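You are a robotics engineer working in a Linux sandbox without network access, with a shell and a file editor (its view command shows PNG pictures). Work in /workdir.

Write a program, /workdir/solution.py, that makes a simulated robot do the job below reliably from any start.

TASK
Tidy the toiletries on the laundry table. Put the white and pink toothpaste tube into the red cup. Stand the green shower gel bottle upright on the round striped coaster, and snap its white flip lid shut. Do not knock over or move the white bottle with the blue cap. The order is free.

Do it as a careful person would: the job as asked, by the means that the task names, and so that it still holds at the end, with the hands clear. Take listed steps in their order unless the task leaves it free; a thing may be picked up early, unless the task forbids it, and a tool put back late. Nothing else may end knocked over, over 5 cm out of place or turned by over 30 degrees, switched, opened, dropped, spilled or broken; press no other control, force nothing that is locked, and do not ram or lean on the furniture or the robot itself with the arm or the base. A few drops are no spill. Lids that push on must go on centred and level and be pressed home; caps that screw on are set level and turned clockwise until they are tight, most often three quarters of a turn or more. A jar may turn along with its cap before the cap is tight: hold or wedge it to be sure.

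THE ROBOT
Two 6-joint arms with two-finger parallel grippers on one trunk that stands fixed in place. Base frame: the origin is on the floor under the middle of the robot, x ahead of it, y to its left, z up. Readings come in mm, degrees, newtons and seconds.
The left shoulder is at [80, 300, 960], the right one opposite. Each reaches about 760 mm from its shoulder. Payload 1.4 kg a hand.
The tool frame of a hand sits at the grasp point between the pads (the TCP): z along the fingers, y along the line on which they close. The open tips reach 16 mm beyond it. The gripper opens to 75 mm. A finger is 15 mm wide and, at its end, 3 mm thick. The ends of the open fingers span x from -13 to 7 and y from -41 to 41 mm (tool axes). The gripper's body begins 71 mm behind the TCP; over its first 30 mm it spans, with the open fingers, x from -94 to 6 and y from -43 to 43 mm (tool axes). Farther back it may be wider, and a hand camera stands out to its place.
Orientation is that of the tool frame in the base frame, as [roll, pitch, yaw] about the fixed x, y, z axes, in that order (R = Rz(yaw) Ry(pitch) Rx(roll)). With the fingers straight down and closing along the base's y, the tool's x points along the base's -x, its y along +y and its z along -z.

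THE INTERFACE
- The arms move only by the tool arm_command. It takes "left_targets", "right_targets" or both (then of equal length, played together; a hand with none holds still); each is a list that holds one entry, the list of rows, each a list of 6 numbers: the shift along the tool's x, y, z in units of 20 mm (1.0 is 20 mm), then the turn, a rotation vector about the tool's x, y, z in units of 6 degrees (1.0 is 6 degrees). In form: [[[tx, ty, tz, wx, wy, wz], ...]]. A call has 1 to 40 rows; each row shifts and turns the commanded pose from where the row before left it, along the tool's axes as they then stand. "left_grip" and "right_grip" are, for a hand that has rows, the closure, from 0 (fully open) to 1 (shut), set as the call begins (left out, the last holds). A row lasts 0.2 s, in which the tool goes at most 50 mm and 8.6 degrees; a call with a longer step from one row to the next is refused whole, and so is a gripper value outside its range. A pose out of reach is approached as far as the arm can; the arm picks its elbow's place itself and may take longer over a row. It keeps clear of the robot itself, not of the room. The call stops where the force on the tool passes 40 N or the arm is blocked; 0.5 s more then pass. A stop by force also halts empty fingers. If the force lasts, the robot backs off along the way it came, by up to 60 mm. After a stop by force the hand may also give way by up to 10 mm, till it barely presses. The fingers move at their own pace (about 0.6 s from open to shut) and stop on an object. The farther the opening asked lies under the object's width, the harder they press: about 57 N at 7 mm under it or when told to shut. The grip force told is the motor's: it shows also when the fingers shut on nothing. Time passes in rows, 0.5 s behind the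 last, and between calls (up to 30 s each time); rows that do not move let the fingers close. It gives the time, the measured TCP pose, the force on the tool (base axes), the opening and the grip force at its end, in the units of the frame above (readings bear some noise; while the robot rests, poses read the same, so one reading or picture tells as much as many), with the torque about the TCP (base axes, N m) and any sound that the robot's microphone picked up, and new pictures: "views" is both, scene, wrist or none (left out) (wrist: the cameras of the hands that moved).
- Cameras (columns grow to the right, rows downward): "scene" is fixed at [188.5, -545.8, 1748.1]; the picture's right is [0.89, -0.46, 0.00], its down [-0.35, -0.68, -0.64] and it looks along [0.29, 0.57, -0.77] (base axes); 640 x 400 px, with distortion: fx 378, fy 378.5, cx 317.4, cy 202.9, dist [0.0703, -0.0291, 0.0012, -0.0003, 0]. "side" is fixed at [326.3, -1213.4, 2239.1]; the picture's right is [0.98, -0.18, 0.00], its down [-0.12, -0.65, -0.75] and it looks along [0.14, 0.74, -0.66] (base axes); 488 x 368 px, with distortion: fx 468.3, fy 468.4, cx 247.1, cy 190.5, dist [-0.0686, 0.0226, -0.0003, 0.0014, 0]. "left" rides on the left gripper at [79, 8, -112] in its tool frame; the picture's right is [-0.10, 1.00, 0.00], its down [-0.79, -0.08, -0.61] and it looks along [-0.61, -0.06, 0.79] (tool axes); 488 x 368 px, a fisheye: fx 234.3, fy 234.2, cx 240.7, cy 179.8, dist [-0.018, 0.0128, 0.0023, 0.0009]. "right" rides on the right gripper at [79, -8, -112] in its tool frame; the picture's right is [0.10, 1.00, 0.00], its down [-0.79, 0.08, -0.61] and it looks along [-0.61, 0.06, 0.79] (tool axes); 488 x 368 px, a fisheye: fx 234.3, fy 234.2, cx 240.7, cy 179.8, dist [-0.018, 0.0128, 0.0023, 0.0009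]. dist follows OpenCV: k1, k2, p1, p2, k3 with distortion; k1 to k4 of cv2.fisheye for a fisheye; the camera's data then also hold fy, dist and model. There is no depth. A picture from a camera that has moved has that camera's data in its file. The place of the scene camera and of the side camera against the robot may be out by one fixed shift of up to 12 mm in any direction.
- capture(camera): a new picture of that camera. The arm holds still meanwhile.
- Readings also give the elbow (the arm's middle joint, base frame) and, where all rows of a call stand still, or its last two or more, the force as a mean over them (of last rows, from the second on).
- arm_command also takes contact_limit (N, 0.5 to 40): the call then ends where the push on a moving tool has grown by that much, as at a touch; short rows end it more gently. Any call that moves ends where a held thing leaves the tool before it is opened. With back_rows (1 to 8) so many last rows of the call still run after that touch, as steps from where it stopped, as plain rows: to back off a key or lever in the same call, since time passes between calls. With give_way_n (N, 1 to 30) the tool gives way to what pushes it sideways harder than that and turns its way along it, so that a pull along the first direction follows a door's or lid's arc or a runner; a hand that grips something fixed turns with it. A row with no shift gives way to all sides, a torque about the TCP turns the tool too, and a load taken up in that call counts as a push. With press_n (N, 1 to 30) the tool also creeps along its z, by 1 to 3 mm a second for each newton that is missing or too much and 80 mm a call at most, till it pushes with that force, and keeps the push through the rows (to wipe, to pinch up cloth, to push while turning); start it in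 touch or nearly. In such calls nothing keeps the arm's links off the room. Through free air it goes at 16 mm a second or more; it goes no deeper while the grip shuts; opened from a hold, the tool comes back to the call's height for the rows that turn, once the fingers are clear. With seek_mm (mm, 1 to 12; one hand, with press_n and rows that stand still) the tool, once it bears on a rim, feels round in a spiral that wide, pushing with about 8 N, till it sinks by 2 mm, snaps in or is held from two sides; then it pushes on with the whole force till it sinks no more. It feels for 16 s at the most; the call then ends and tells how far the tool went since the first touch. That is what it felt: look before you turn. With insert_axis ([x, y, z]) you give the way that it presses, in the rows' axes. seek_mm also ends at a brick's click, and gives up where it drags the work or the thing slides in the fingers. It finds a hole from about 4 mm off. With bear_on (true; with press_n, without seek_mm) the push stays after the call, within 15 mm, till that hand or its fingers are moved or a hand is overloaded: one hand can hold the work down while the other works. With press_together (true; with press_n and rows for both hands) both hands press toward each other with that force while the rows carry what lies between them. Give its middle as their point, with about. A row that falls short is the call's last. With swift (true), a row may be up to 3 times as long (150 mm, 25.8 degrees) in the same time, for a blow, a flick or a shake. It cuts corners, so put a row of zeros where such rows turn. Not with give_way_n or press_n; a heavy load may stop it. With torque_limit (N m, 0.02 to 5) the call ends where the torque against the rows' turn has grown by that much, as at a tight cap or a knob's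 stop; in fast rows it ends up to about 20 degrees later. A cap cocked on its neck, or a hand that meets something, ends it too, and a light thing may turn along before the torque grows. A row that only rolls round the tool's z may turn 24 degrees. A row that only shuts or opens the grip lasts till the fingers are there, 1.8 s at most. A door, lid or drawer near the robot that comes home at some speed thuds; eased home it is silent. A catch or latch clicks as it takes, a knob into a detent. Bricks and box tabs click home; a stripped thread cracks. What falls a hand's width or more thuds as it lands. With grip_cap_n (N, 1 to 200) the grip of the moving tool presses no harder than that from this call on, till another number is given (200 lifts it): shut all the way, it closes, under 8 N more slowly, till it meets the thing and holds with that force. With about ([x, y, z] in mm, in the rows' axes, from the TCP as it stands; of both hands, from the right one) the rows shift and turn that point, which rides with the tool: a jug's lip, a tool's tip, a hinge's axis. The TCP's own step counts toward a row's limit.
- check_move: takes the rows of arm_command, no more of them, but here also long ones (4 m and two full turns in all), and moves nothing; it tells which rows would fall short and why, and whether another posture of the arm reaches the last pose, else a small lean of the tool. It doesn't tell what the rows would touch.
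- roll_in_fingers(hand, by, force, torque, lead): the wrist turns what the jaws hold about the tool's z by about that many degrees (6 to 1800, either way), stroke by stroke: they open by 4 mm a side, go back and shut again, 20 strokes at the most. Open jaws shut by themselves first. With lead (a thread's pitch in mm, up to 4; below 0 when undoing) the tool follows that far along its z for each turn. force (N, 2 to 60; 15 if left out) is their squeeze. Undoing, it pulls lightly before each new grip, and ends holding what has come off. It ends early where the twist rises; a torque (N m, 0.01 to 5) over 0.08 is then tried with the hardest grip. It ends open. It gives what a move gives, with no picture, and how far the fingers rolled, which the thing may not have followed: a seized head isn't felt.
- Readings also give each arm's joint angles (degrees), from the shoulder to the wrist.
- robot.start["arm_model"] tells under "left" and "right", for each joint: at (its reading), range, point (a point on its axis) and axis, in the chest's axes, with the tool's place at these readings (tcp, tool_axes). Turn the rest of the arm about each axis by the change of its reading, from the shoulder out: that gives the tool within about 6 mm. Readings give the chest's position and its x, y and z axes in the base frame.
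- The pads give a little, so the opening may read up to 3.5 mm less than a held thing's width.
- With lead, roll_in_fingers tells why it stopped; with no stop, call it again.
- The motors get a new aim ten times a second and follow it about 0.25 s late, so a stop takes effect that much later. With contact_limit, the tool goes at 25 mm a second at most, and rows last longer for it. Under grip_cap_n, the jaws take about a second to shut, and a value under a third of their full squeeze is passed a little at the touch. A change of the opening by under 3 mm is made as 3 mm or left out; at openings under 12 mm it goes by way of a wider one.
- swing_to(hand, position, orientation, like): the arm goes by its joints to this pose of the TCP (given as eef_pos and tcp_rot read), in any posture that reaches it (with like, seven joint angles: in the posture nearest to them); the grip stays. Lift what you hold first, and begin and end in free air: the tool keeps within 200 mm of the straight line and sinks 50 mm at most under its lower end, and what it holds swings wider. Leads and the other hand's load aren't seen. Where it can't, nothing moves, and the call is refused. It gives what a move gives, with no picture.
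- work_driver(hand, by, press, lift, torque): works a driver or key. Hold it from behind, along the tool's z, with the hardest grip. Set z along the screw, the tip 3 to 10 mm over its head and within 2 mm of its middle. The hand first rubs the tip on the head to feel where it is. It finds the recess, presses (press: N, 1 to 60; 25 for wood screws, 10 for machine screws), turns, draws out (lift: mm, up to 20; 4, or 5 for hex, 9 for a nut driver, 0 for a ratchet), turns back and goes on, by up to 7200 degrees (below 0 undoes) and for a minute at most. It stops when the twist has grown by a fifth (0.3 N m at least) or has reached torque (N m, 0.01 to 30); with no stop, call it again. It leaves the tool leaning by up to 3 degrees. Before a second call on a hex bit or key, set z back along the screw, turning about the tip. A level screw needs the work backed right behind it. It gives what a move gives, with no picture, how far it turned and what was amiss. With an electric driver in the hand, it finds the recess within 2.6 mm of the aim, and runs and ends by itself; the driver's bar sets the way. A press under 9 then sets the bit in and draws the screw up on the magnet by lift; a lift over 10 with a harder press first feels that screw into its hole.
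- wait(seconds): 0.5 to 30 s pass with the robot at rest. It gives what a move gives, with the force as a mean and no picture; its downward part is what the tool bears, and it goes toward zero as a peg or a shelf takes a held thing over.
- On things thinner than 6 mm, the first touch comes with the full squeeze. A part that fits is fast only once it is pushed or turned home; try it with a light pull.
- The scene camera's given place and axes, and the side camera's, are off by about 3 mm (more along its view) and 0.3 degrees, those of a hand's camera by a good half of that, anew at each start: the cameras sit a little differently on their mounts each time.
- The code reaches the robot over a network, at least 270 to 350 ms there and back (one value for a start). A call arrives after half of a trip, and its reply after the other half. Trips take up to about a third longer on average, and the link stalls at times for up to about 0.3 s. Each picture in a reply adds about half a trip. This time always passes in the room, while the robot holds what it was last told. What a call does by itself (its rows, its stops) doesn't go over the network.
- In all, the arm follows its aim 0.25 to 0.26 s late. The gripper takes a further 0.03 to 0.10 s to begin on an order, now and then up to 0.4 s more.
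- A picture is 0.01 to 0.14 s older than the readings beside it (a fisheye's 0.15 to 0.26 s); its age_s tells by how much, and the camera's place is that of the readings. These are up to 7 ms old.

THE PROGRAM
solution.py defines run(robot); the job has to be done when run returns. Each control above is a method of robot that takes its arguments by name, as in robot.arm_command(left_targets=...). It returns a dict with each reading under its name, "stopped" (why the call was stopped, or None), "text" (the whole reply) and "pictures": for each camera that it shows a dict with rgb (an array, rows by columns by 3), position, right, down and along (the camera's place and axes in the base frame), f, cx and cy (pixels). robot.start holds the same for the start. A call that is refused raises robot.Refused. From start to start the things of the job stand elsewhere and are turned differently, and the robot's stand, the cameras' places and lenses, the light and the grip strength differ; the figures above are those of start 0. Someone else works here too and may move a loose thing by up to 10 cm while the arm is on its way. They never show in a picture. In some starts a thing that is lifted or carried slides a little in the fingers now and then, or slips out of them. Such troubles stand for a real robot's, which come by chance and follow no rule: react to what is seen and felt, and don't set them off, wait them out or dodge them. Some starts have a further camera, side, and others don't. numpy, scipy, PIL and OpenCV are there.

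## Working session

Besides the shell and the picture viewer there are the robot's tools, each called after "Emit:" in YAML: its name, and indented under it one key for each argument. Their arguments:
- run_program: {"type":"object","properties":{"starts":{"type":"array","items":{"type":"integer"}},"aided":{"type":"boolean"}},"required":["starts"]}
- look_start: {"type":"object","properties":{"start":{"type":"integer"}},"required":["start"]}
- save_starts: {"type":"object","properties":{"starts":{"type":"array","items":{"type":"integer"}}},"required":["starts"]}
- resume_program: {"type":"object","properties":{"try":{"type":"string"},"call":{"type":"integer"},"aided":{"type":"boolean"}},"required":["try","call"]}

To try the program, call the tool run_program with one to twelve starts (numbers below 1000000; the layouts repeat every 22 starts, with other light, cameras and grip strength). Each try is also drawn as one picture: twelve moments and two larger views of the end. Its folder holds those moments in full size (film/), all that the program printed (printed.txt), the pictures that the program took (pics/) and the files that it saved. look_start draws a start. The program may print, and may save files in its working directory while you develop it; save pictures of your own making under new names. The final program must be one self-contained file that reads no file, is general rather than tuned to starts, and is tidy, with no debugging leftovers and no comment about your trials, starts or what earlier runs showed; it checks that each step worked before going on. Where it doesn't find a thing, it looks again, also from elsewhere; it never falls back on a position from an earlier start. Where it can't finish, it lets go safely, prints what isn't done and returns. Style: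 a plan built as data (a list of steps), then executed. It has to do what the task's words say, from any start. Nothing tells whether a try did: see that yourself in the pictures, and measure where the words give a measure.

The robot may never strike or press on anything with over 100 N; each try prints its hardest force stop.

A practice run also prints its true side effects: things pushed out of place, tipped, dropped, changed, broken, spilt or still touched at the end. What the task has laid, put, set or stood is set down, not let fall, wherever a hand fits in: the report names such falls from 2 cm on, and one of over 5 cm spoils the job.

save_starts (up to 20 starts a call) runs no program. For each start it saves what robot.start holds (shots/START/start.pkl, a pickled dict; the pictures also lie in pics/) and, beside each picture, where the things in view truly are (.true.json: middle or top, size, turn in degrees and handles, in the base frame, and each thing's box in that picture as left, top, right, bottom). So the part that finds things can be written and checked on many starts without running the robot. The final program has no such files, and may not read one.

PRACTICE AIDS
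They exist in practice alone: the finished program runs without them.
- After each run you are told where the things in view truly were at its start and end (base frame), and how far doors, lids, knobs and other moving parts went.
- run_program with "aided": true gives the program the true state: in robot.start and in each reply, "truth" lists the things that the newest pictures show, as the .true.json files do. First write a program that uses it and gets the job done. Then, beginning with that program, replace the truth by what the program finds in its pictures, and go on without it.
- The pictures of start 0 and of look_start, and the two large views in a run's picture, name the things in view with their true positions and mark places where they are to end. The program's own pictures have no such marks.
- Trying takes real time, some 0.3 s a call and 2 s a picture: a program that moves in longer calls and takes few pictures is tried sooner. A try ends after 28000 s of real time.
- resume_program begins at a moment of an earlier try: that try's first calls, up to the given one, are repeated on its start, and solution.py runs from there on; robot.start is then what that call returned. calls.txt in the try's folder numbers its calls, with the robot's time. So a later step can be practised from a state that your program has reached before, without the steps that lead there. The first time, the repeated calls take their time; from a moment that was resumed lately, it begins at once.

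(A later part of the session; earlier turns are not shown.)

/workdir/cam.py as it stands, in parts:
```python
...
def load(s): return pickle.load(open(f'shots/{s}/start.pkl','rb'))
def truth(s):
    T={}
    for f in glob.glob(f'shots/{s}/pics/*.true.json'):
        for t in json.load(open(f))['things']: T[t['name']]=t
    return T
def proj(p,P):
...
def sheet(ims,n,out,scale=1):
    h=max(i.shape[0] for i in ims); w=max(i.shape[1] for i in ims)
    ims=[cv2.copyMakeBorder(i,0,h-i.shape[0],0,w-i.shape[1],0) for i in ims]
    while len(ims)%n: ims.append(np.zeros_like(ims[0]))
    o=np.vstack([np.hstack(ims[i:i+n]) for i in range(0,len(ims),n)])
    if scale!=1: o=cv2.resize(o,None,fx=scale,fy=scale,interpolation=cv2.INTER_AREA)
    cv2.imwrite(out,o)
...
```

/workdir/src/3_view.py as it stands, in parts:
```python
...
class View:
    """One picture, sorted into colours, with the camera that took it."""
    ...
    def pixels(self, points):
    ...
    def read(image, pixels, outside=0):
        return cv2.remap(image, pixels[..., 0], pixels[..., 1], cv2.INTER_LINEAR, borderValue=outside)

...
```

```bash
cd /workdir; cat src/3_view.py src/4_arm.py
```

```text
# ---------------------------------------------------------------- pictures

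class View:
    """One picture, sorted into colours, with the camera that took it."""

    def __init__(self, picture, links):
        self.lens, self.links = picture, links
        axes = np.column_stack([picture[k] for k in ("right", "down", "along")])
        self.told = pose(picture["position"], Rotation.from_matrix(axes).as_matrix())
        self.pose = self.told

        rgb = np.asarray(picture["rgb"], np.float32)
        some = rgb[::3, ::3].reshape(-1, 3)
        light = some.mean(1)
        pale = (np.ptp(some, axis=1) < 0.35 * some.max(1)) & (light >= np.percentile(light, 55))
        white = np.median(some[pale], 0) if pale.any() else np.float32(180)
        self.rgb = cv2.GaussianBlur(rgb / white, (0, 0), 0.6)
        top = self.rgb.max(-1)
        r, g, b = np.moveaxis(self.rgb, -1, 0) / (top + 0.06)
        vivid = np.ptp(self.rgb, axis=-1) / (top + 0.06)
        green, blue = ramp(g - np.maximum(r, b), 0.15, 0.35), ramp(b - np.maximum(r, g), 0.15, 0.35)
        self.colours = {
            WHITE: ramp(top, 0.3, 0.42) * ramp(vivid, 0.25, 0.12),
            GREEN: green,
            RED: ramp(r - g, 0.35, 0.5) * ramp(b - g, 0.08, 0.02),
            PINK: ramp(r - g, 0.08, 0.2) * ramp(r - g, 0.62, 0.52)
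            * ramp((b - g + 0.02) / (abs(r - g) + 0.05), -0.1, 0.2),
            BLUE: blue,
            DARK: ramp(top, 0.55, 0.35) * (1 - np.maximum(green, blue)),
            TEAL: ramp(np.minimum(g, b) - r, 0.15, 0.3) * ramp(abs(g - b), 0.3, 0.15),
        }
        self.blind = ramp(top, 0.33, 0.25) * ramp(vivid, 0.45, 0.3)      # the black hands

    @property
    def eye(self):
        return self.pose[:3, 3]

    def pixels(self, points):
        x, y, z = np.moveaxis((points - self.eye) @ self.pose[:3, :3], -1, 0)
        k = self.lens["dist"]
        if self.lens["model"] == "fisheye":
            r = np.hypot(x, y) + 1e-9
            angle = np.arctan2(r, z)
            gain = angle * np.polyval([k[3], k[2], k[1], k[0], 1], angle ** 2) / r
            u, v, outside = x * gain, y * gain, angle > 1.1
        else:
            x, y = x / np.maximum(z, 1), y / np.maximum(z, 1)
            r2 = x * x + y * y
            gain = np.polyval([k[4], k[1], k[0], 1], r2)
            u = x * gain + 2 * k[2] * x * y + k[3] * (r2 + 2 * x * x)
            v = y * gain + 2 * k[3] * x * y + k[2] * (r2 + 2 * y * y)
            outside = r2 > 1.6
        uv = np.stack([self.lens["f"] * u + self.lens["cx"], self.lens["fy"] * v + self.lens["cy"]], -1)
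        return np.where(outside[..., None], -99, uv).astype(np.float32)

    @staticmethod
    def read(image, pixels, outside=0):
        return cv2.remap(image, pixels[..., 0], pixels[..., 1], cv2.INTER_LINEAR, borderValue=outside)

    def pixel_size(self, points):
        return np.linalg.norm(points - self.eye, axis=-1) / self.lens["f"]

    def shows(self, points, things=(), own=None):
        """Which of the points lie in the picture, hidden neither by the things nor by an arm."""
        uv = self.pixels(points)
        free = ((uv > 1) & (uv < np.array(self.rgb.shape[1::-1]) - 2)).all(1)
        ray = points - self.eye
        along = np.clip((self.links - self.eye) @ ray.T / (ray ** 2).sum(1), 0, 1)
        miss = np.linalg.norm(self.eye + along[..., None] * ray - self.links[:, None], axis=-1)
        free &= (miss > LINK_RADIUS).all(0)
        for shape, T in (part for thing in things for part in thing.parts()):
            if shape is not own and free.any():
                back = inverse(T)
                free[free] = ~shape.hides(apply(back, self.eye), apply(back, points[free]))
        return free

    def edges(self, thing, things, reach, only=None):
        """Looks for the thing's edges within reach pixels of where its pose puts them.

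        Gives the points, their outward normals, and for each: by how many pixels the picture's
        edge lies farther out, how sure that is, and its length in pixels as far as it shows.
        """
        found = []
        for shape, T in thing.parts():
            if only in (None, shape):
                points, out, colour, length = shape.outline(apply(inverse(T), self.eye))
                points, out = apply(T, points), out @ T[:3, :3].T
                keep = (colour != WHITE) | (reach <= 4)
                keep[keep] = self.shows(points[keep], things, shape)
                found.append((points[keep], out[keep], colour[keep], length[keep]))
        points, out, colour, length = map(np.concatenate, zip(*found))
        if not len(points):
            return points, out, length, length, length
        size = self.pixel_size(points)
        ladder = np.arange(-reach - 2, reach + 2.1, 0.5)
        uv = self.pixels(points[:, None] + ladder[:, None] * (out * size[:, None])[:, None])
        rgb, blind = self.read(self.rgb, uv), self.read(self.blind, uv, 1)
        own = np.zeros_like(blind)
        for c in np.unique(colour):
            own[colour == c] = self.read(self.colours[c], uv[colour == c])

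        white = (colour == WHITE)[:, None]
        step = np.linalg.norm(rgb[:, 5:-3] - rgb[:, 3:-5], axis=-1)
        sure = (np.maximum(own[:, 1:-7], own[:, 2:-6])
                * np.where(white, 1, 1 - np.minimum(own[:, 7:-1], own[:, 8:]))
                * (1 - np.maximum(blind[:, 7:-1], blind[:, 8:]))
                * np.where(white, 0.6 * ramp(step, 0.012, 0.07), ramp(step, 0.03, 0.12)))
        sure = sure[:, 1:-1] * (step[:, 1:-1] >= step[:, :-2]) * (step[:, 1:-1] > step[:, 2:])
        ladder, n = ladder[5:-5], np.arange(len(points))
        best = np.argmax(sure * np.sqrt(step[:, 1:-1]) / (1 + (1.5 * ladder / reach) ** 2), 1)
        a, b, c = (step[n, best + i] for i in range(3))
        off = ladder[best] + 0.25 * np.clip((a - c) / np.minimum(a - 2 * b + c, -1e-9), -1, 1)
        shown = 1 - blind[:, blind.shape[1] // 2 + 3]
        return points, out, off, sure[n, best], length / size * shown

    def match(self, thing, things, only=None):
        """Pixels of the thing's outline that the picture bears out, and all that should show."""
        points, _, off, sure, length = self.edges(thing, things, 3, only)
        slack = np.hypot(0.8, 1.0 / self.pixel_size(points))
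        return np.array([(length * sure * np.exp(-0.5 * (off / slack) ** 2)).sum(), length.sum()])

    def colour_match(self, thing, things):
        """Pixels of the thing's coloured faces that have their colour, and all that should show."""
        sums = np.zeros(2)
        for shape, T in thing.parts():
            facing = (shape.normal * unit(apply(inverse(T), self.eye) - shape.centre)).sum(1)
            k = np.flatnonzero((facing > 0.3) & np.isin(shape.colour, (GREEN, RED, PINK, BLUE)))[::3]
            k = k[self.shows(apply(T, shape.centre[k]), things, shape)]
            if len(k):
                points = apply(T, shape.centre[k])
                uv = self.pixels(points)[None]
                area = 3 * shape.area[k] * facing[k] / self.pixel_size(points) ** 2
                area = area * (1 - self.read(self.blind, uv, 1)[0])
                sums += area @ self.read(self.colours[shape.colour[k[0]]], uv)[0], area.sum()
        return sums


def edge_equations(view, thing, things, reach):
    """What the view says about the thing: normal equations over the steps of both poses."""
    points, out, off, sure, length = view.edges(thing, things, reach)
    size = view.pixel_size(points)
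    weight = (sure * np.minimum(length, 6) / 12 / (0.5 ** 2 + (0.5 / size) ** 2)
              / (1 + (off / (0.3 * reach)) ** 2) * min(1, (4 / reach) ** 2))
    slope = np.c_[out, np.cross(points - thing.place, out),
                  -out, -np.cross(points - view.eye, out)] / size[:, None]
    return slope.T @ (slope * weight[:, None]), slope.T @ (weight * off)


# ---------------------------------------------------------------- the arms

BASES = {"left": np.array([60.0, 300, 960]), "right": np.array([60.0, -300, 960])}
SHOULDER, UPPER_ARM, FOREARM, WRIST_LINK = 20.0, 264.0, 252.2, 74.0
ELBOW_BEND = 13.76 * RAD                        # the elbow's reading when the arm is straight
WRIST_TO_TCP = np.array([44.0, 0, 166.4])
JOINT_RANGES = np.array([[-100, -88, 2, -88, -88, -118], [100, 118, 175, 88, 88, 118]]) * RAD
LINK_RADIUS = 40.0
FULLY_OPEN = 75.0

# Balls (x, y, z, radius) that cover a finger (y counted from its pad) and the rest of the hand.
FINGER_BALLS = np.array([(-3, 2, 9, 9), (-6, 6, -8, 11), (-7, 11, -28, 13), (-28, 9, -28, 12),
                         (-8, 16, -52, 15), (-35, 16, -52, 15), (-60, 15, -55, 15), (-82, 15, -58, 14)])
HAND_BALLS = np.array([(x, y, -88, 22) for x in (-14, -44, -74) for y in (-23, 23)]
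                      + [(-44, 0, z, 34) for z in (-125, -165, -205)]
                      + [(20, 0, -125, 12), (50, 0, -125, 12), (87, 0, -124, 23)])


def joint_angles(side, T):
    """Joint angles (radians) for poses of the tool, and how much reach is left over."""
    wrist = T[..., :3, 3] - T[..., :3, :3] @ WRIST_TO_TCP - BASES[side]
    x, z = T[..., :3, 0], T[..., :3, 2]
    ahead = unit(wrist * [1, 1, 0])
    sideways = np.arcsin(np.clip((z * np.cross(UP, ahead)).sum(-1), -1, 1))
    pitch = (np.arctan2((z * ahead).sum(-1), z[..., 2]) + np.pi / 3) % (2 * np.pi) - np.pi / 3
    out = (wrist * ahead).sum(-1) - SHOULDER - WRIST_LINK * np.sin(pitch)
    high = wrist[..., 2] - WRIST_LINK * np.cos(pitch)
    far = np.hypot(out, high)

    def corner(a, b, opposite):
        return np.arccos(np.clip((a * a + b * b - opposite ** 2) / (2 * a * b), -1, 1))

    shoulder = np.arctan2(out, high) - corner(UPPER_ARM, far, FOREARM)
    elbow = np.pi - corner(UPPER_ARM, FOREARM, far) + ELBOW_BEND
    unrolled = ahead * np.cos(pitch)[..., None] - UP * np.sin(pitch)[..., None]
    roll = np.arctan2((x * np.cross(z, unrolled)).sum(-1), (x * unrolled).sum(-1))
    angles = [bearing(ahead) * RAD, shoulder, elbow, pitch - shoulder - elbow, sideways, roll]
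    return np.stack(angles, -1), UPPER_ARM + FOREARM - far


def skeleton(side, angles):
    """For joint angles: a point on each joint's axis, the axes, and the tool's pose."""
    heading, shoulder, elbow, nod, sideways, roll = np.moveaxis(angles, -1, 0)[..., None]
    ahead = np.concatenate([np.cos(heading), np.sin(heading), 0 * heading], -1)
    across = np.cross(UP, ahead)

    def along(pitch):
        return ahead * np.sin(pitch) + UP * np.cos(pitch)

    pitch = shoulder + elbow + nod
    points = list(itertools.accumulate([
        BASES[side] + 0 * ahead, SHOULDER * ahead, UPPER_ARM * along(shoulder),
        FOREARM * along(shoulder + elbow - ELBOW_BEND), WRIST_LINK * along(pitch), 0 * ahead]))
    z = along(pitch) * np.cos(sideways) + across * np.sin(sideways)
    unrolled = along(pitch + np.pi / 2)
    x = unrolled * np.cos(roll) + np.cross(z, unrolled) * np.sin(roll)
    axes = np.stack([x, np.cross(z, x), z], -1)
    return (np.stack(points, -2), np.stack([UP + 0 * z, across, across, across, -unrolled, z], -2),
            pose(points[-1] + axes @ WRIST_TO_TCP, axes))


def links(points):
    """Middles of balls along the upper arm and the forearm."""
    part = np.linspace(0, 1, 6)[:, None]
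    return np.concatenate([points[..., i, None, :] * (1 - part) + points[..., i + 1, None, :] * part
                           for i in (1, 2)], -2)


class Arm:
    """One arm. Its poses are true ones: the readings with the estimated errors taken out."""

    def __init__(self, robot, side):
        self.robot, self.side, self.base = robot, side, BASES[side]
        self.offsets = np.zeros(6)              # true joint angles less their readings
        self.rest = np.zeros(6)                 # what the offsets left unexplained at the last look
        self.held, self.grip = None, None       # the thing in the hand and its pose in the tool
        self.take(robot.start)
        self.mount = inverse(self.reading) @ View(robot.start["pictures"][side], None).told
        self.aim = self.reading                 # where the rows sent so far have left the command
        self.sag = 15 * UP                      # how far the command lies from where the tool rests

    def take(self, reply):
        self.reading = pose(reply[self.side + "_eef_pos"], turn("xyz", reply[self.side + "_tcp_rot"]))
        self.opening = reply[self.side + "_opening"]
        self.force = np.array(reply[self.side + "_wrist_force"])

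    def model(self):
        return skeleton(self.side, joint_angles(self.side, self.reading)[0] + self.offsets)

    @property
    def pose(self):
        return nudged(self.model()[2], self.rest)

    def as_read(self, T):
        """What the readings will say when the tool truly has this pose."""
        angles = joint_angles(self.side, nudged(T, -self.rest))[0]
        return skeleton(self.side, angles - self.offsets)[2]

    def leeway(self, T):
        """For poses of the tool: the least room left in reach (mm) and in the joints (degrees)."""
        angles, reach = joint_angles(self.side, T)
        angles = angles - self.offsets
        room = np.minimum(angles - JOINT_RANGES[0], JOINT_RANGES[1] - angles) / RAD
        return np.minimum(reach, room.min(-1))

    def balls(self, T, opening):
        """Middles and radii of balls that cover fingers, hand and arm, for poses of the tool."""
        finger = FINGER_BALLS + [0, opening / 2, 0, 0]
        hand = np.concatenate([finger, finger * [1, -1, 1, 1], HAND_BALLS])
        points, axes, _ = skeleton(self.side, joint_angles(self.side, T)[0])
        motor = points[..., 4:5, :] + 68 * axes[..., 4:5, :]
        middles = np.concatenate([hand[:, :3] @ np.swapaxes(T[..., :3, :3], -1, -2) + T[..., None, :3, 3],
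                                  motor, links(points)], -2)
        return middles, np.r_[hand[:, 3], np.full(middles.shape[-2] - len(hand), LINK_RADIUS)]

    def send(self, way, stride=25.0, swing=7.0, still=0, opening=None, **options):
        """Sends the tool through these poses in one go; gives the last reply."""
        rows, last = [], self.pose
        for goal in way:
            for T in between(last, goal, stride, swing):
                rows += self.rows_to(shifted(self.as_read(T), self.sag))
            last = goal
        rows += [[0.0] * 6] * still
        if opening is not None:
            options[self.side + "_grip"] = float(np.clip(1 - opening / FULLY_OPEN, 0, 1))
        for first in range(0, len(rows), 40):
            reply = self.robot.arm_command(**{self.side + "_targets": [rows[first:first + 40]]}, **options)
            self.take(reply)
            if reply["stopped"]:
                break
        return reply

    def rows_to(self, aim):
        rows = []
        for T in between(self.aim, aim, 45, 8):
            step = inverse(self.aim) @ T
            twist = Rotation.from_matrix(step[:3, :3]).as_rotvec(degrees=True)
            rows.append(np.r_[step[:3, 3] / 20, twist / 6].tolist())
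            self.aim = T
        return rows
```

```bash
cd /workdir; cat src/5_world.py; cat dev/t1.py; cat cam.py
```

```text
# ---------------------------------------------------------------- what is where

STANDS = spread(40, 40, 0.5, 0.3, 0.3, 40)      # how freely a thing that rests is first fitted
LOOSE = spread(25, 25, 6, 10, 10, 25)           # the same for one that lies or leans
HELD = spread(6, 6, 8, 5, 5, 8)
WANDER = spread(1, 1, 0, 0, 0, 1.5)             # doubt added to a resting thing at each look
ARM_REST = spread(2, 2, 2, 0.45, 0.45, 0.45)    # error of a hand that joint offsets don't explain
SEARCH_GRID = np.stack(np.meshgrid(np.arange(280, 1020, 6.0), np.arange(-640, 560, 6.0), [0.0]), -1)[:, :, 0]


class FixedCamera:
    def __init__(self, name, picture):
        self.name, self.pose = name, View(picture, None).told


class World:
    """A Kalman filter over the poses of the things and fixed cameras and the arms' joint offsets."""

    def __init__(self, robot):
        self.robot = robot
        self.arms = {side: Arm(robot, side) for side in BASES}
        self.things = {name: Thing(name) for name in KINDS}
        self.cameras = [FixedCamera(name, picture) for name, picture in robot.start["pictures"].items()
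                        if name not in BASES]
        nodes = [*self.cameras, *self.arms.values(), *self.things.values()]
        self.slot = {node: np.arange(6) + 6 * i for i, node in enumerate(nodes)}
        self.doubt = np.eye(6 * len(nodes))
        for camera in self.cameras:
            self.forget(camera, spread(3.5, 3.5, 3.5, 0.35, 0.35, 0.35))
        for one, other in itertools.product(self.cameras, repeat=2):
            self.doubt[self.slot[one][:3], self.slot[other][:3]] += 6.0 ** 2
        for arm in self.arms.values():
            self.forget(arm, (np.array([2, 3, 3, 3.5, 3, 3.5]) * RAD) ** 2)
        self.views = {}

    def forget(self, node, variances):
        k = self.slot[node]
        self.doubt[k, :] = self.doubt[:, k] = 0
        self.doubt[k, k] = variances

    @property
    def known(self):
        return [thing for thing in self.things.values() if thing.pose is not None]

    def holder(self, thing):
        return next((arm for arm in self.arms.values() if arm.held is thing), None)

    def look(self, *arms, pictures=None):
        """Takes in new pictures from the fixed cameras and from the hands of these arms."""
        sources = {**{camera.name: camera for camera in self.cameras}, **{arm.side: arm for arm in arms}}
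        pictures = dict(pictures or {})
        for name in sources:
            if name not in pictures:
                reply = self.robot.capture(camera=name)
                pictures[name] = reply["pictures"][name]
                for arm in self.arms.values():
                    arm.take(reply)
        hiding = np.concatenate([links(arm.model()[0]) for arm in self.arms.values()])
        self.views = {}
        for name, source in sources.items():
            view = self.views[source] = View(pictures[name], hiding)
            view.pose = source.pose @ source.mount if source in arms else source.pose

        for thing in self.known:
            arm = self.holder(thing)
            if arm:
                thing.pose = arm.pose @ arm.grip
                self.forget(thing, HELD)
            else:
                self.doubt[self.slot[thing], self.slot[thing]] += WANDER
        for arm in arms:
            if self.doubt[self.slot[arm][5], self.slot[arm][5]] > (2 * RAD) ** 2:
                self.align(arm)
        for thing in self.things.values():
            self.track(thing)
        self.fuse((8, 6, 4, 3, 3))
        for thing in self.known:
            thing.seen = self.verdict(thing) > 0
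            arm = self.holder(thing)
            if arm:
                arm.grip = inverse(arm.pose) @ thing.pose
        if self.things["bottle"].seen:
            self.read_lid(self.things["bottle"])

    def match(self, thing, only=None):
        return sum(view.match(thing, self.known, only) for view in self.views.values())

    def merit(self, thing):
        """How much more speaks for the thing's pose than against it, in pixels of outline."""
        good, shown = self.match(thing)
        return good - 0.25 * shown

    def verdict(self, thing):
        """1 if the pictures bear out the thing's pose, -1 if they deny it, 0 if they don't show it."""
        good, shown = self.match(thing)
        right, area = sum(view.colour_match(thing, self.known) for view in self.views.values())
        if shown < 25:
            return 0
        return 1 if good > 0.3 * shown and right >= 0.45 * area - 5 else -1

    def fit(self, thing, start, freedom, reaches):
        """Fits the thing alone, from this pose; gives its merit there."""
        thing.pose = start
        for reach in reaches:
            H, g = np.diag(1 / freedom), -difference(thing.pose, start) / freedom
            for view in self.views.values():
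                more_H, more_g = edge_equations(view, thing, self.known, reach)
                H, g = H + more_H[:6, :6], g + more_g[:6]
            thing.pose = nudged(thing.pose, np.linalg.solve(H, g))
        return self.merit(thing)

    def track(self, thing):
        """Checks that the thing is where it was; if not, searches the table for it."""
        if thing.pose is not None and (self.holder(thing) or self.verdict(thing) >= 0):
            return
        before, tried = thing.pose, []
        if before is not None:
            tried.append((self.merit(thing) + 10, before, None))
        for start, freedom in self.guesses(thing):
            tried.append((self.fit(thing, start, freedom, (12, 8, 5, 4, 3)), thing.pose, freedom))
        thing.pose = before
        if tried:
            _, thing.pose, freedom = max(tried, key=lambda t: t[0])
            if freedom is not None and self.verdict(thing) > 0:
                self.forget(thing, freedom)
                return
        thing.pose = before

    def guesses(self, thing):
        """Poses at which the thing's colours best agree with the pictures."""
        others = [other for other in self.known if other is not thing]
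        colours = {view: {c: cv2.blur(view.colours[c], (3, 3)) for c in view.colours}
                   for view in self.views.values()}
        peaks = []
        for n, group in enumerate(thing.postures()):
            if n and thing.pose is None and any(value > 0.75 for value, *_ in peaks):
                break
            score = np.zeros(SEARCH_GRID.shape[:2], np.float32)
            for view in colours:
                score = np.maximum(score, 0.7 * score + 0.3 * (here := sum(
                    weight * view.read(colours[view][colour], view.pixels(SEARCH_GRID + apply(group[0], spot)))
                    for *spot, colour, weight in thing.kind["clues"])))
                score = np.maximum(score, here)
            for _ in range(1 if n else 4):
                at = np.unravel_index(score.argmax(), score.shape)
                peaks.append((score[at] + (0 if n else 0.15), SEARCH_GRID[at], group, LOOSE if n else STANDS))
                score[np.linalg.norm(SEARCH_GRID - SEARCH_GRID[at], axis=-1) < 45] = 0
        peaks.sort(key=lambda peak: -peak[0])
        for value, place, group, freedom in peaks[:5]:
            if value > max(0.3, 0.5 * peaks[0][0]):
                yield from ((shifted(T, place), freedom) for T in group)

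    def align(self, arm):
        """Roughly finds the joint offsets of an arm whose camera may still be degrees off."""
        view, freedom, tried = self.views[arm], spread(8, 8, 8, 4, 4, 4), []
        told = view.pose
        for x, y in ((0, 0), (4, 0), (-4, 0), (0, 4), (0, -4)):
            view.pose = told @ pose(axes=turn("xy", [x, y]))
            for reach in (24, 20, 14, 10, 6, 4, 3):
                H, g = np.diag(1 / freedom), -difference(view.pose, told) / freedom
                for thing in self.known:
                    more_H, more_g = edge_equations(view, thing, self.known, reach)
                    H, g = H + more_H[6:, 6:], g + more_g[6:]
                view.pose = nudged(view.pose, np.linalg.solve(H, g))
            tried.append((sum(view.match(thing, self.known)[0] for thing in self.known), view.pose))
        view.pose = max(tried, key=lambda t: t[0])[1]

    def fuse(self, reaches):
        """Fits all poses and offsets to the views together, and keeps what that has taught."""
        size = len(self.doubt)
        arms = [source for source in self.views if isinstance(source, Arm)]
        slot = {**self.slot, **{view: self.slot[source] for source, view in self.views.items()},
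                **{self.views[arm]: size + 6 * i + np.arange(6) for i, arm in enumerate(arms)}}
        prior, moved = np.linalg.inv(self.doubt), np.zeros(size)
        for reach in reaches:
            H, g = np.zeros((size + 6 * len(arms),) * 2), np.zeros(size + 6 * len(arms))
            H[:size, :size], g[:size] = prior, -prior @ moved
            for view, thing in itertools.product(self.views.values(), self.known):
                k = np.r_[slot[thing], slot[view]]
                more_H, more_g = edge_equations(view, thing, self.known, reach)
                H[np.ix_(k, k)] += more_H
                g[k] += more_g
            for arm in arms:
                view, (points, axes, tool) = self.views[arm], arm.model()
                k = np.r_[slot[arm], slot[view]]
                slope = np.c_[np.r_[np.cross(axes, view.eye - points).T, axes.T], -np.eye(6)]
                H[np.ix_(k, k)] += slope.T @ (slope / ARM_REST[:, None])
                g[k] += slope.T @ (difference(view.pose, tool @ arm.mount) / ARM_REST)
            step = np.linalg.solve(H, g)
            moved += step[:size]
            for node in [*self.cameras, *self.known, *self.views.values()]:
                node.pose = nudged(node.pose, step[slot[node]])
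            for arm in self.arms.values():
                arm.offsets = arm.offsets + step[slot[arm]]
        self.doubt = np.linalg.inv(H)[:size, :size]
        for arm in arms:
            arm.rest = difference(self.views[arm].pose @ inverse(arm.mount), arm.model()[2])

    def read_lid(self, bottle):
        """Finds on which side the lid is hinged and how far it is open."""
        first, tried = bottle.pose, []
        for flip, angle in itertools.product((0, 180), range(0, 125, 5)):
            bottle.pose, bottle.lid = first @ pose(axes=turn("z", flip)), angle
            good, shown = self.match(bottle, SHAPES["lid"])
            tried.append((good - 0.2 * shown, bottle.pose, angle, flip))
        self.lid_scores = np.array([t[0] for t in tried]).reshape(2, -1)
        _, bottle.pose, bottle.lid, _ = max(tried, key=lambda t: t[0])


import sys,time; sys.path[:0]=['/workdir']
from cam import *
import glob as G
for f in sorted(G.glob('/workdir/src/[1-5]*.py')): exec(compile(open(f).read(),f,'exec'))
NAMES={'bottle':'shower gel bottle','tube':'toothpaste tube','cup':'glazed cup','coaster':'beaded coaster','cleaner':'cream cleaner'}
class R0:
    def __init__(s,d): s.start=d
if __name__=='__main__':
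  for s in range(int(sys.argv[1]),int(sys.argv[2])):
    d=load(s); T=truth(s)
    if len(sys.argv)>3: d['pictures'].pop('side')
    w=World(R0(d)); t0=time.process_time(); w.look(pictures=d['pictures']); o='%2d %.1fs'%(s,time.process_time()-t0)
    for n,t in w.things.items():
        if t.pose is None: o+=' | %s LOST'%n; continue
        e=t.place[:2]-T[NAMES[n]]['centre'][:2]; g,sh=w.match(t)
        o+=' | %s %3.0f %3.0f %.2f%s'%(n[:3],*e,g/max(sh,1),'' if t.seen else '?')
        if n in('bottle','tube'): o+=' y%4.0f%s'%((bearing(t.pose[:3,0])-T[NAMES[n]]['yaw']+180)%360-180,' LYING' if t.lean>10 else '')
    print(o,'lid',w.things['bottle'].lid)
import numpy as np, cv2, pickle, json, glob
def load(s): return pickle.load(open(f'shots/{s}/start.pkl','rb'))
def truth(s):
    T={}
    for f in glob.glob(f'shots/{s}/pics/*.true.json'):
        for t in json.load(open(f))['things']: T[t['name']]=t
    return T
def proj(p,P):
    P=np.asarray(P,float); R=np.array([p['right'],p['down'],p['along']])
    c=(P-np.asarray(p['position']))@R.T
    k=p['dist']
    if p['model']=='fisheye':
        r=np.hypot(c[...,0],c[...,1])+1e-9; th=np.arctan2(r,c[...,2]); t2=th*th
        d=th*(1+t2*(k[0]+t2*(k[1]+t2*(k[2]+t2*k[3]))))/r
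        x,y=c[...,0]*d,c[...,1]*d
    else:
        a,b=c[...,0]/c[...,2],c[...,1]/c[...,2]; r2=a*a+b*b; g=1+r2*(k[0]+r2*(k[1]+r2*k[4]))
        x=a*g+2*k[2]*a*b+k[3]*(r2+2*a*a); y=b*g+k[2]*(r2+2*b*b)+2*k[3]*a*b
    return np.stack([p['f']*x+p['cx'],p['fy']*y+p['cy']],-1)
def crop(im,c,h,w=None,k=4,gam=1.0):
    w=w or h
    M=np.array([[k,0,-k*(c[0]-w)],[0,k,-k*(c[1]-h)]],float)
    o=cv2.warpAffine(im,M,(int(2*w*k),int(2*h*k)),flags=cv2.INTER_CUBIC)
    if gam!=1: o=(255*(o/255.)**gam).astype(np.uint8)
    return o
def pic(f):
    p=json.load(open(f[:-4]+'.json')); p['rgb']=cv2.imread(f)[:,:,::-1].copy()
    for k in ('position','right','down','along','dist'): p[k]=np.array(p[k],float)
    return p
def sheet(ims,n,out,scale=1):
    h=max(i.shape[0] for i in ims); w=max(i.shape[1] for i in ims)
    ims=[cv2.copyMakeBorder(i,0,h-i.shape[0],0,w-i.shape[1],0) for i in ims]
    while len(ims)%n: ims.append(np.zeros_like(ims[0]))
    o=np.vstack([np.hstack(ims[i:i+n]) for i in range(0,len(ims),n)])
    if scale!=1: o=cv2.resize(o,None,fx=scale,fy=scale,interpolation=cv2.INTER_AREA)
    cv2.imwrite(out,o)
def rectify(p,P,span,size=(300,560),up=(0,0,1.)):
    C=p['position']; d=np.asarray(P,float)-C; D=np.linalg.norm(d); d/=D
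    r=np.cross(d,up); r/=np.linalg.norm(r); u=np.cross(r,d)
    k=span/size[1]
    x,y=np.meshgrid((np.arange(size[0])-size[0]/2)*k,(size[1]/2-np.arange(size[1]))*k)
    uv=proj(p,np.asarray(P)+x[...,None]*r+y[...,None]*u).astype(np.float32)
    return cv2.remap(p['rgb'][:,:,::-1],uv[...,0],uv[...,1],cv2.INTER_CUBIC)
```

View /workdir/start0/pics/000_scene.png

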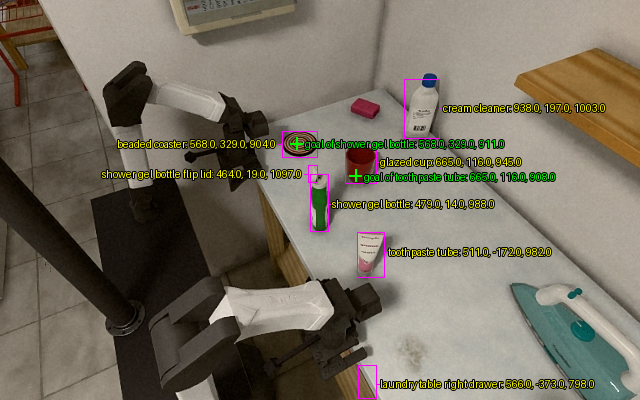

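```bash
cd /workdir; cat dev/kin.py; cat dev/e2.py; cat dev/dv.py; ls runs/004_start1/pics runs/003_start0/pics | head -80; python3 -c "
import json
d=json.load(open('shots/0/pics/'+[f for f in __import__('os').listdir('shots/0/pics') if 'scene' in f and 'true' in f][0]))
print(json.dumps(d)[:3000])"
```

```text
import numpy as np
from scipy.spatial.transform import Rotation as Rot
UP=np.array([0,0,1.])
BASE={'left':np.array([60.,300,960]),'right':np.array([60.,-300,960])}
L1,L2,L3,KNEE=264.,252.2,74.,13.76
WRIST=np.array([44.,0,166.4])
def frame(az,down,roll=0):
    a,d=np.radians(az),np.radians(down)
    z=np.array([np.cos(a)*np.cos(d),np.sin(a)*np.cos(d),-np.sin(d)]); y=np.array([-np.sin(a),np.cos(a),0])
    return np.column_stack([np.cross(y,z),y,z])@Rot.from_euler('z',roll,degrees=True).as_matrix()
def ik(hand,p,R):
    p=np.asarray(p,float)
    w=p-R@WRIST-BASE[hand]
    a=np.arctan2(w[...,1],w[...,0]); o=np.zeros_like(a)
    er=np.stack([np.cos(a),np.sin(a),o],-1); et=np.stack([-np.sin(a),np.cos(a),o],-1)
    x,z=R[...,0],R[...,2]
    b=np.arcsin(np.clip((z*et).sum(-1),-1,1))
    s=np.arctan2((z*er).sum(-1),z[...,2]); s=np.where(s<-np.pi/3,s+2*np.pi,s)
    r=(w*er).sum(-1)-20-L3*np.sin(s); h=w[...,2]-L3*np.cos(s); D=np.hypot(r,h)
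    q2=np.arctan2(r,h)-np.arccos(np.clip((L1**2+D*D-L2**2)/(2*L1*D),-1,1))
    q3=np.pi-np.arccos(np.clip((L1**2+L2**2-D*D)/(2*L1*L2),-1,1))+np.radians(KNEE)
    x0=er*np.cos(s)[...,None]-UP*np.sin(s)[...,None]
    c=np.arctan2((x*np.cross(z,x0)).sum(-1),(x*x0).sum(-1))
    return np.degrees(np.stack([a,q2,q3,s-q2-q3,b,c],-1)),L1+L2-D
def ok(hand,p,R,m=3):
    q,sl=ik(hand,p,R)
    return (sl>m)&(abs(q[...,3])<88-m)&(abs(q[...,4])<88-m)&(abs(q[...,5])<118-m)&(q[...,2]<175-m)&(q[...,1]>-88+m)
class Hand:
    def __init__(s,robot,name):
        s.robot,s.name=robot,name; s.take(robot.start); s.cp,s.cR=s.p.copy(),s.R.copy()
    def take(s,r):
        s.r=r; s.p=np.array(r[s.name+'_eef_pos']); s.R=Rot.from_euler('xyz',r[s.name+'_tcp_rot'],degrees=True).as_matrix()
    def rows(s,way,step=30,turn=7):
        rows=[]
        for p,R in way:
            p=np.asarray(p,float)
            w=Rot.from_matrix(s.cR.T@R).as_rotvec(); d=p-s.cp
            n=max(1,int(np.ceil(max(np.linalg.norm(d)/step,np.degrees(np.linalg.norm(w))/turn))))
            for i in range(n):
                rows.append(list(s.cR.T@d/n/20)+list(np.degrees(w)/n/6))
                s.cR=s.cR@Rot.from_rotvec(w/n).as_matrix()
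            s.cp=p
        return [[float(v) for v in r] for r in rows]
    def go(s,way,step=30,turn=7,grip=None,hold=0,tag='',**kw):
        rows=s.rows(way,step,turn)+[[0.]*6]*hold
        if grip is not None: kw[s.name+'_grip']=grip
        while rows:
            k=dict(kw)
            if len(rows)>40: k.pop('views',None)
            r=s.robot.arm_command(**{s.name+'_targets':[rows[:40]]},**k); rows=rows[40:]
            s.take(r)
            if r['stopped']: break
        e=np.degrees(Rot.from_matrix(s.R@s.cR.T).as_rotvec())
        print(tag,s.name,'t',r['t'],'p',s.p,'err',(s.p-s.cp).round(1),e.round(1),'F',r[s.name+'_wrist_force'],'op',r[s.name+'_opening'],r[s.name+'_grasp_force'],'stop',r['stopped'])
        return r
import json
def run(robot):
    T={t['name']:t for t in robot.start['truth']}
    L,Rr=Hand(robot,'left'),Hand(robot,'right')
    b=np.array(T['shower gel bottle']['centre']); t=np.array(T['toothpaste tube']['centre'])
    log=[]
    for H,c,other in ((L,b,0),(Rr,t,0)):
        H.go([(np.array([260,H.p[1],1080]),H.R)])
        d=c-BASE[H.name]; az=np.degrees(np.arctan2(d[1],d[0]))
        H.go([(BASE[H.name]+[220,0,260],frame(az,45))],hold=2,views='wrist'); log.append({k:v for k,v in H.r.items() if k not in('pictures','text')})
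        for da,down,back,z in [(0,45,60,1230),(0,30,30,1200),(25,30,50,1190),(-25,30,50,1190),(0,20,60,1130),(0,10,60,1110),(0,30,80,1070),(30,30,80,1070),(-30,30,80,1070),(0,50,90,1080),(0,60,120,1150)]:
            a=az+da; p=np.array([c[0]-back*np.cos(np.radians(a)),c[1]-back*np.sin(np.radians(a)),z]); R=frame(a,down)
            if not ok(H.name,p,R): continue
            r=H.go([(p,R)],hold=3,views='wrist'); log.append({k:v for k,v in r.items() if k not in('pictures','text')})
        H.go([(BASE[H.name]+[220,0,160],frame(0,60))],hold=3,views='wrist'); log.append({k:v for k,v in H.r.items() if k not in('pictures','text')})
    json.dump(log,open('log.json','w'))
import sys; sys.path[:0]=['/workdir','/workdir/dev']
from cam import load,truth,pic,sheet,rectify,glob,json,pickle
from vis import *
import vis
NAMES={'bottle':'shower gel bottle','tube':'toothpaste tube','cup':'glazed cup','coaster':'beaded coaster','cleaner':'cream cleaner'}
def true_things(T):
    return [Thing(n,pose(T[k]['centre'][:2]+[900],turn('z',T[k]['yaw']))) for n,k in NAMES.items() if k in T]
def draw(v,things,k=3,reach=3,flip=None,box=None):
    im=cv2.resize(np.ascontiguousarray(v.pic['rgb'][:,:,::-1]),None,fx=k,fy=k,interpolation=cv2.INTER_CUBIC); U=[]
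    for t in things:
        m=measure(v,t,things,reach)
        if m is None: continue
        u=v.project(m['X']); U.append(u)
        for a,s,o in zip((u+.5)*k-.5,m['sure'],m['off']):
            cv2.circle(im,(int(round(a[0])),int(round(a[1]))),1,(0,255,255) if s>.4 and abs(o)<1 else (255,0,255) if s>.4 else (255,128,0),-1)
    if box and U:
        U=np.concatenate(U); lo=np.maximum((U.min(0)-8)*k,0).astype(int); hi=((U.max(0)+8)*k).astype(int); im=im[lo[1]:hi[1],lo[0]:hi[0]]
    return im[::-1,::-1].copy() if v.pic['model']=='fisheye' else im
runs/003_start0/pics:
000_left.json
000_left.png
000_right.json
000_right.png
000_scene.json
000_scene.png
000_side.json
000_side.png
002_left.json
002_left.png
003_left.json
003_left.png
005_left.json
005_left.png
006_left.json
006_left.png
007_left.json
007_left.png
009_left.json
009_left.png
010_left.json
010_left.png
012_left.json
012_left.png
013_left.json
013_left.png
015_scene.json
015_scene.png
017_right.json
017_right.png
018_right.json
018_right.png
020_right.json
020_right.png
021_right.json
021_right.png
022_right.json
022_right.png
024_right.json
024_right.png
025_right.json
025_right.png
027_right.json
027_right.png
028_right.json
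028_right.png
030_scene.json
030_scene.png

runs/004_start1/pics:
000_left.json
000_left.png
000_right.json
000_right.png
000_scene.json
000_scene.png
000_side.json
000_side.png
002_left.json
002_left.png
003_left.json
003_left.png
005_left.json
005_left.png
006_left.json
006_left.png
008_left.json
008_left.png
009_left.json
009_left.png
010_left.json
010_left.png
012_left.json
012_left.png
013_left.json
013_left.png
015_left.json
015_left.png
016_left.json
{"time_s": 0.0, "things": [{"name": "toothpaste tube", "centre": [511.0, -172.0, 982.0], "size": [56.0, 36.0, 165.0], "yaw": -32.0, "tilt": 0, "foot_top_z": [900.0, 1065.0], "box": [357, 232, 384, 277]}, {"name": "glazed cup", "centre": [665.0, 116.0, 945.0], "size": [87.0, 83.0, 89.0], "yaw": 91.0, "tilt": 0, "foot_top_z": [900.0, 989.0], "box": [345, 145, 376, 183]}, {"name": "shower gel bottle", "centre": [479.0, 14.0, 988.0], "size": [68.0, 42.0, 175.0], "yaw": 72.0, "tilt": 0, "foot_top_z": [900.0, 1075.0], "box": [310, 174, 328, 231]}, {"name": "beaded coaster", "centre": [568.0, 329.0, 904.0], "size": [116.0, 116.0, 8.0], "yaw": 100.0, "tilt": 0, "foot_top_z": [900.0, 908.0], "box": [282, 131, 317, 157]}, {"name": "shower gel bottle flip lid", "centre": [464.0, 19.0, 1097.0], "handles": [[474.0, 16.0, 1115.0]], "moves": "turns", "axis": [-0.31, -0.95, 0.0], "pivot": [460.0, 20.0, 1077.0], "now": 70.0, "shut_open": [0.0, 150.0], "box": [308, 165, 317, 182]}, {"name": "cream cleaner", "centre": [938.0, 197.0, 1003.0], "size": [80.0, 46.0, 205.0], "yaw": 153.0, "tilt": 0, "foot_top_z": [900.0, 1105.0], "box": [404, 79, 439, 138]}, {"name": "laundry table right drawer", "centre": [566.0, -373.0, 798.0], "handles": [[405.0, -372.0, 812.0]], "moves": "slides", "axis": [-1.0, 0.0, 0.0], "now": 0.0, "shut_open": [0.0,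 270.0], "box": [358, 365, 376, 398]}, {"name": "laundry table left drawer", "centre": [566.0, 132.0, 798.0], "handles": [[405.0, 132.0, 812.0]], "moves": "slides", "axis": [-1.0, 0.0, 0.0], "now": 0.0, "shut_open": [0.0, 270.0]}, {"name": "spray bottle", "centre": [500.0, -640.0, 1035.0], "size": [111.0, 58.0, 270.0], "yaw": -90.0, "tilt": 0, "foot_top_z": [900.0, 1170.0]}]}
```

```bash
cd /workdir; export OPENBLAS_NUM_THREADS=1; cat > /tmp/a.py <<'E'
import sys; sys.path[:0]=['/workdir']
from cam import *
ims=[]
for s in range(0,40):
    d=load(s); T=truth(s)
    if 'beaded coaster' not in T: continue
    c=np.array(T['beaded coaster']['centre'])
    for cam in ('scene',):
        p=d['pictures'][cam]
        x,y=np.meshgrid(np.arange(-90,90,1.2),np.arange(90,-90,-1.2))
        uv=proj(p,c+np.stack([x,y,0*x+4],-1)).astype(np.float32)
        ims.append(cv2.remap(np.ascontiguousarray(p['rgb'][:,:,::-1]),uv[...,0],uv[...,1],cv2.INTER_CUBIC))
sheet(ims,8,'viz/coasters.png')
E
python3 /tmp/a.py
```

```text
(no output)
```

View /workdir/viz/coasters.png

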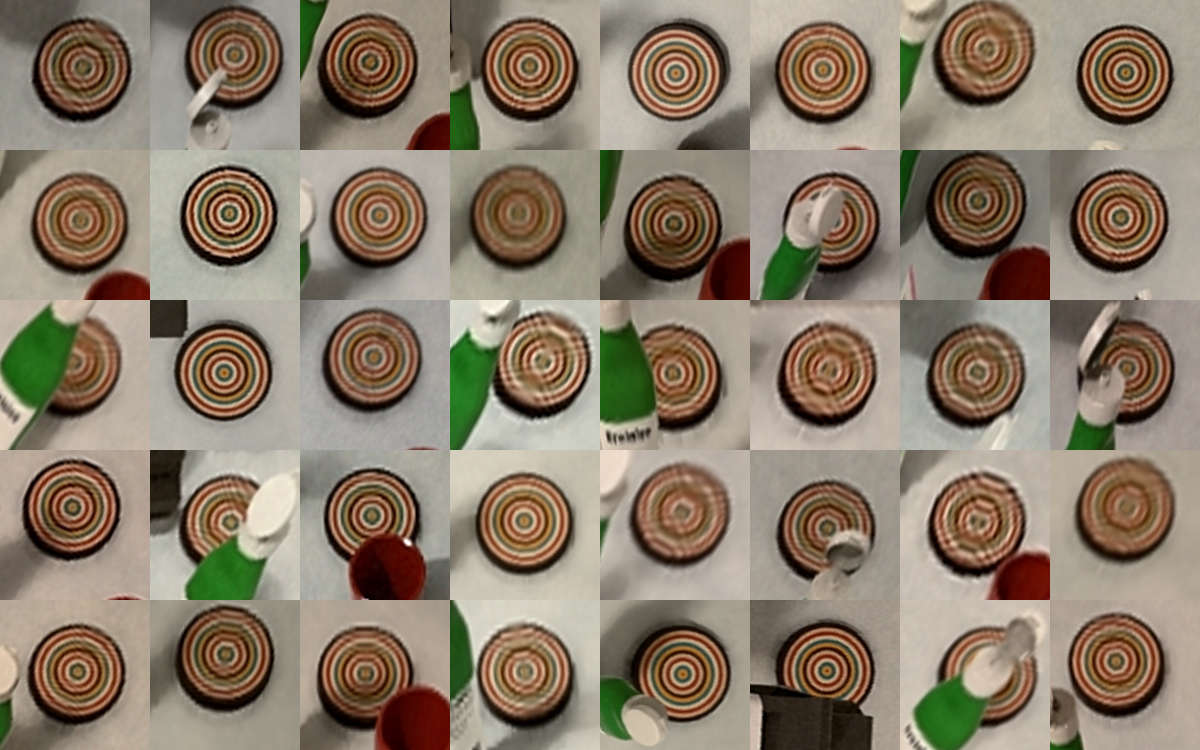

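```bash
cd /workdir; export OPENBLAS_NUM_THREADS=1; cat > /tmp/a.py <<'E'
import sys; sys.path[:0]=['/workdir','/workdir/dev']
from t1 import *
np.set_printoptions(precision=2,suppress=True,linewidth=200)
def stats(p,c):
    v=View(p,None)
    P=np.array([[r*np.cos(a),r*np.sin(a),4] for r in (10,20,30,40) for a in np.arange(0,6.28,.4)])+c
    uv=v.pixels(P)[None]
    m=cv2.GaussianBlur(v.rgb,(0,0),2.5); 
    con=cv2.GaussianBlur(np.linalg.norm(v.rgb-m,axis=-1),(0,0),2.5)/(m.max(-1)+.06)
    top=m.max(-1); r,g,b=np.moveaxis(m,-1,0)/(top+.06)
    return np.array([np.percentile(v.read(np.float32(x),uv),[20,50,80]) for x in (top,r-g,g-b,con)]).ravel()
for cam in ('scene','side'):
  A=[]
  for s in range(0,40):
    d=load(s); T=truth(s)
    A.append(stats(d['pictures'][cam],np.array(T['beaded coaster']['centre'])))
  A=np.array(A); print(cam); print(np.percentile(A,[3,15,50,85,97],axis=0))
E
python3 /tmp/a.py
```

```text
scene
[[ 0.5   0.6   0.63 -0.08  0.07  0.19  0.04  0.11  0.16  0.14  0.17  0.23]
 [ 0.55  0.63  0.66  0.13  0.18  0.2   0.12  0.15  0.17  0.17  0.19  0.25]
 [ 0.64  0.67  0.71  0.18  0.21  0.23  0.15  0.17  0.19  0.2   0.24  0.29]
 [ 0.68  0.73  0.77  0.2   0.22  0.25  0.16  0.19  0.21  0.26  0.29  0.38]
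 [ 0.73  0.78  0.91  0.2   0.23  0.26  0.18  0.2   0.23  0.32  0.34  0.44]]
side
[[ 0.47  0.52  0.6  -0.06  0.02  0.07  0.05  0.09  0.14  0.12  0.15  0.18]
 [ 0.58  0.62  0.65  0.13  0.19  0.19  0.12  0.14  0.16  0.14  0.17  0.22]
 [ 0.64  0.67  0.7   0.18  0.21  0.22  0.15  0.17  0.18  0.17  0.2   0.27]
 [ 0.7   0.73  0.75  0.2   0.22  0.23  0.17  0.18  0.2   0.23  0.25  0.31]
 [ 0.73  0.88  0.93  0.21  0.23  0.26  0.18  0.23  0.25  0.26  0.29  0.36]]
```

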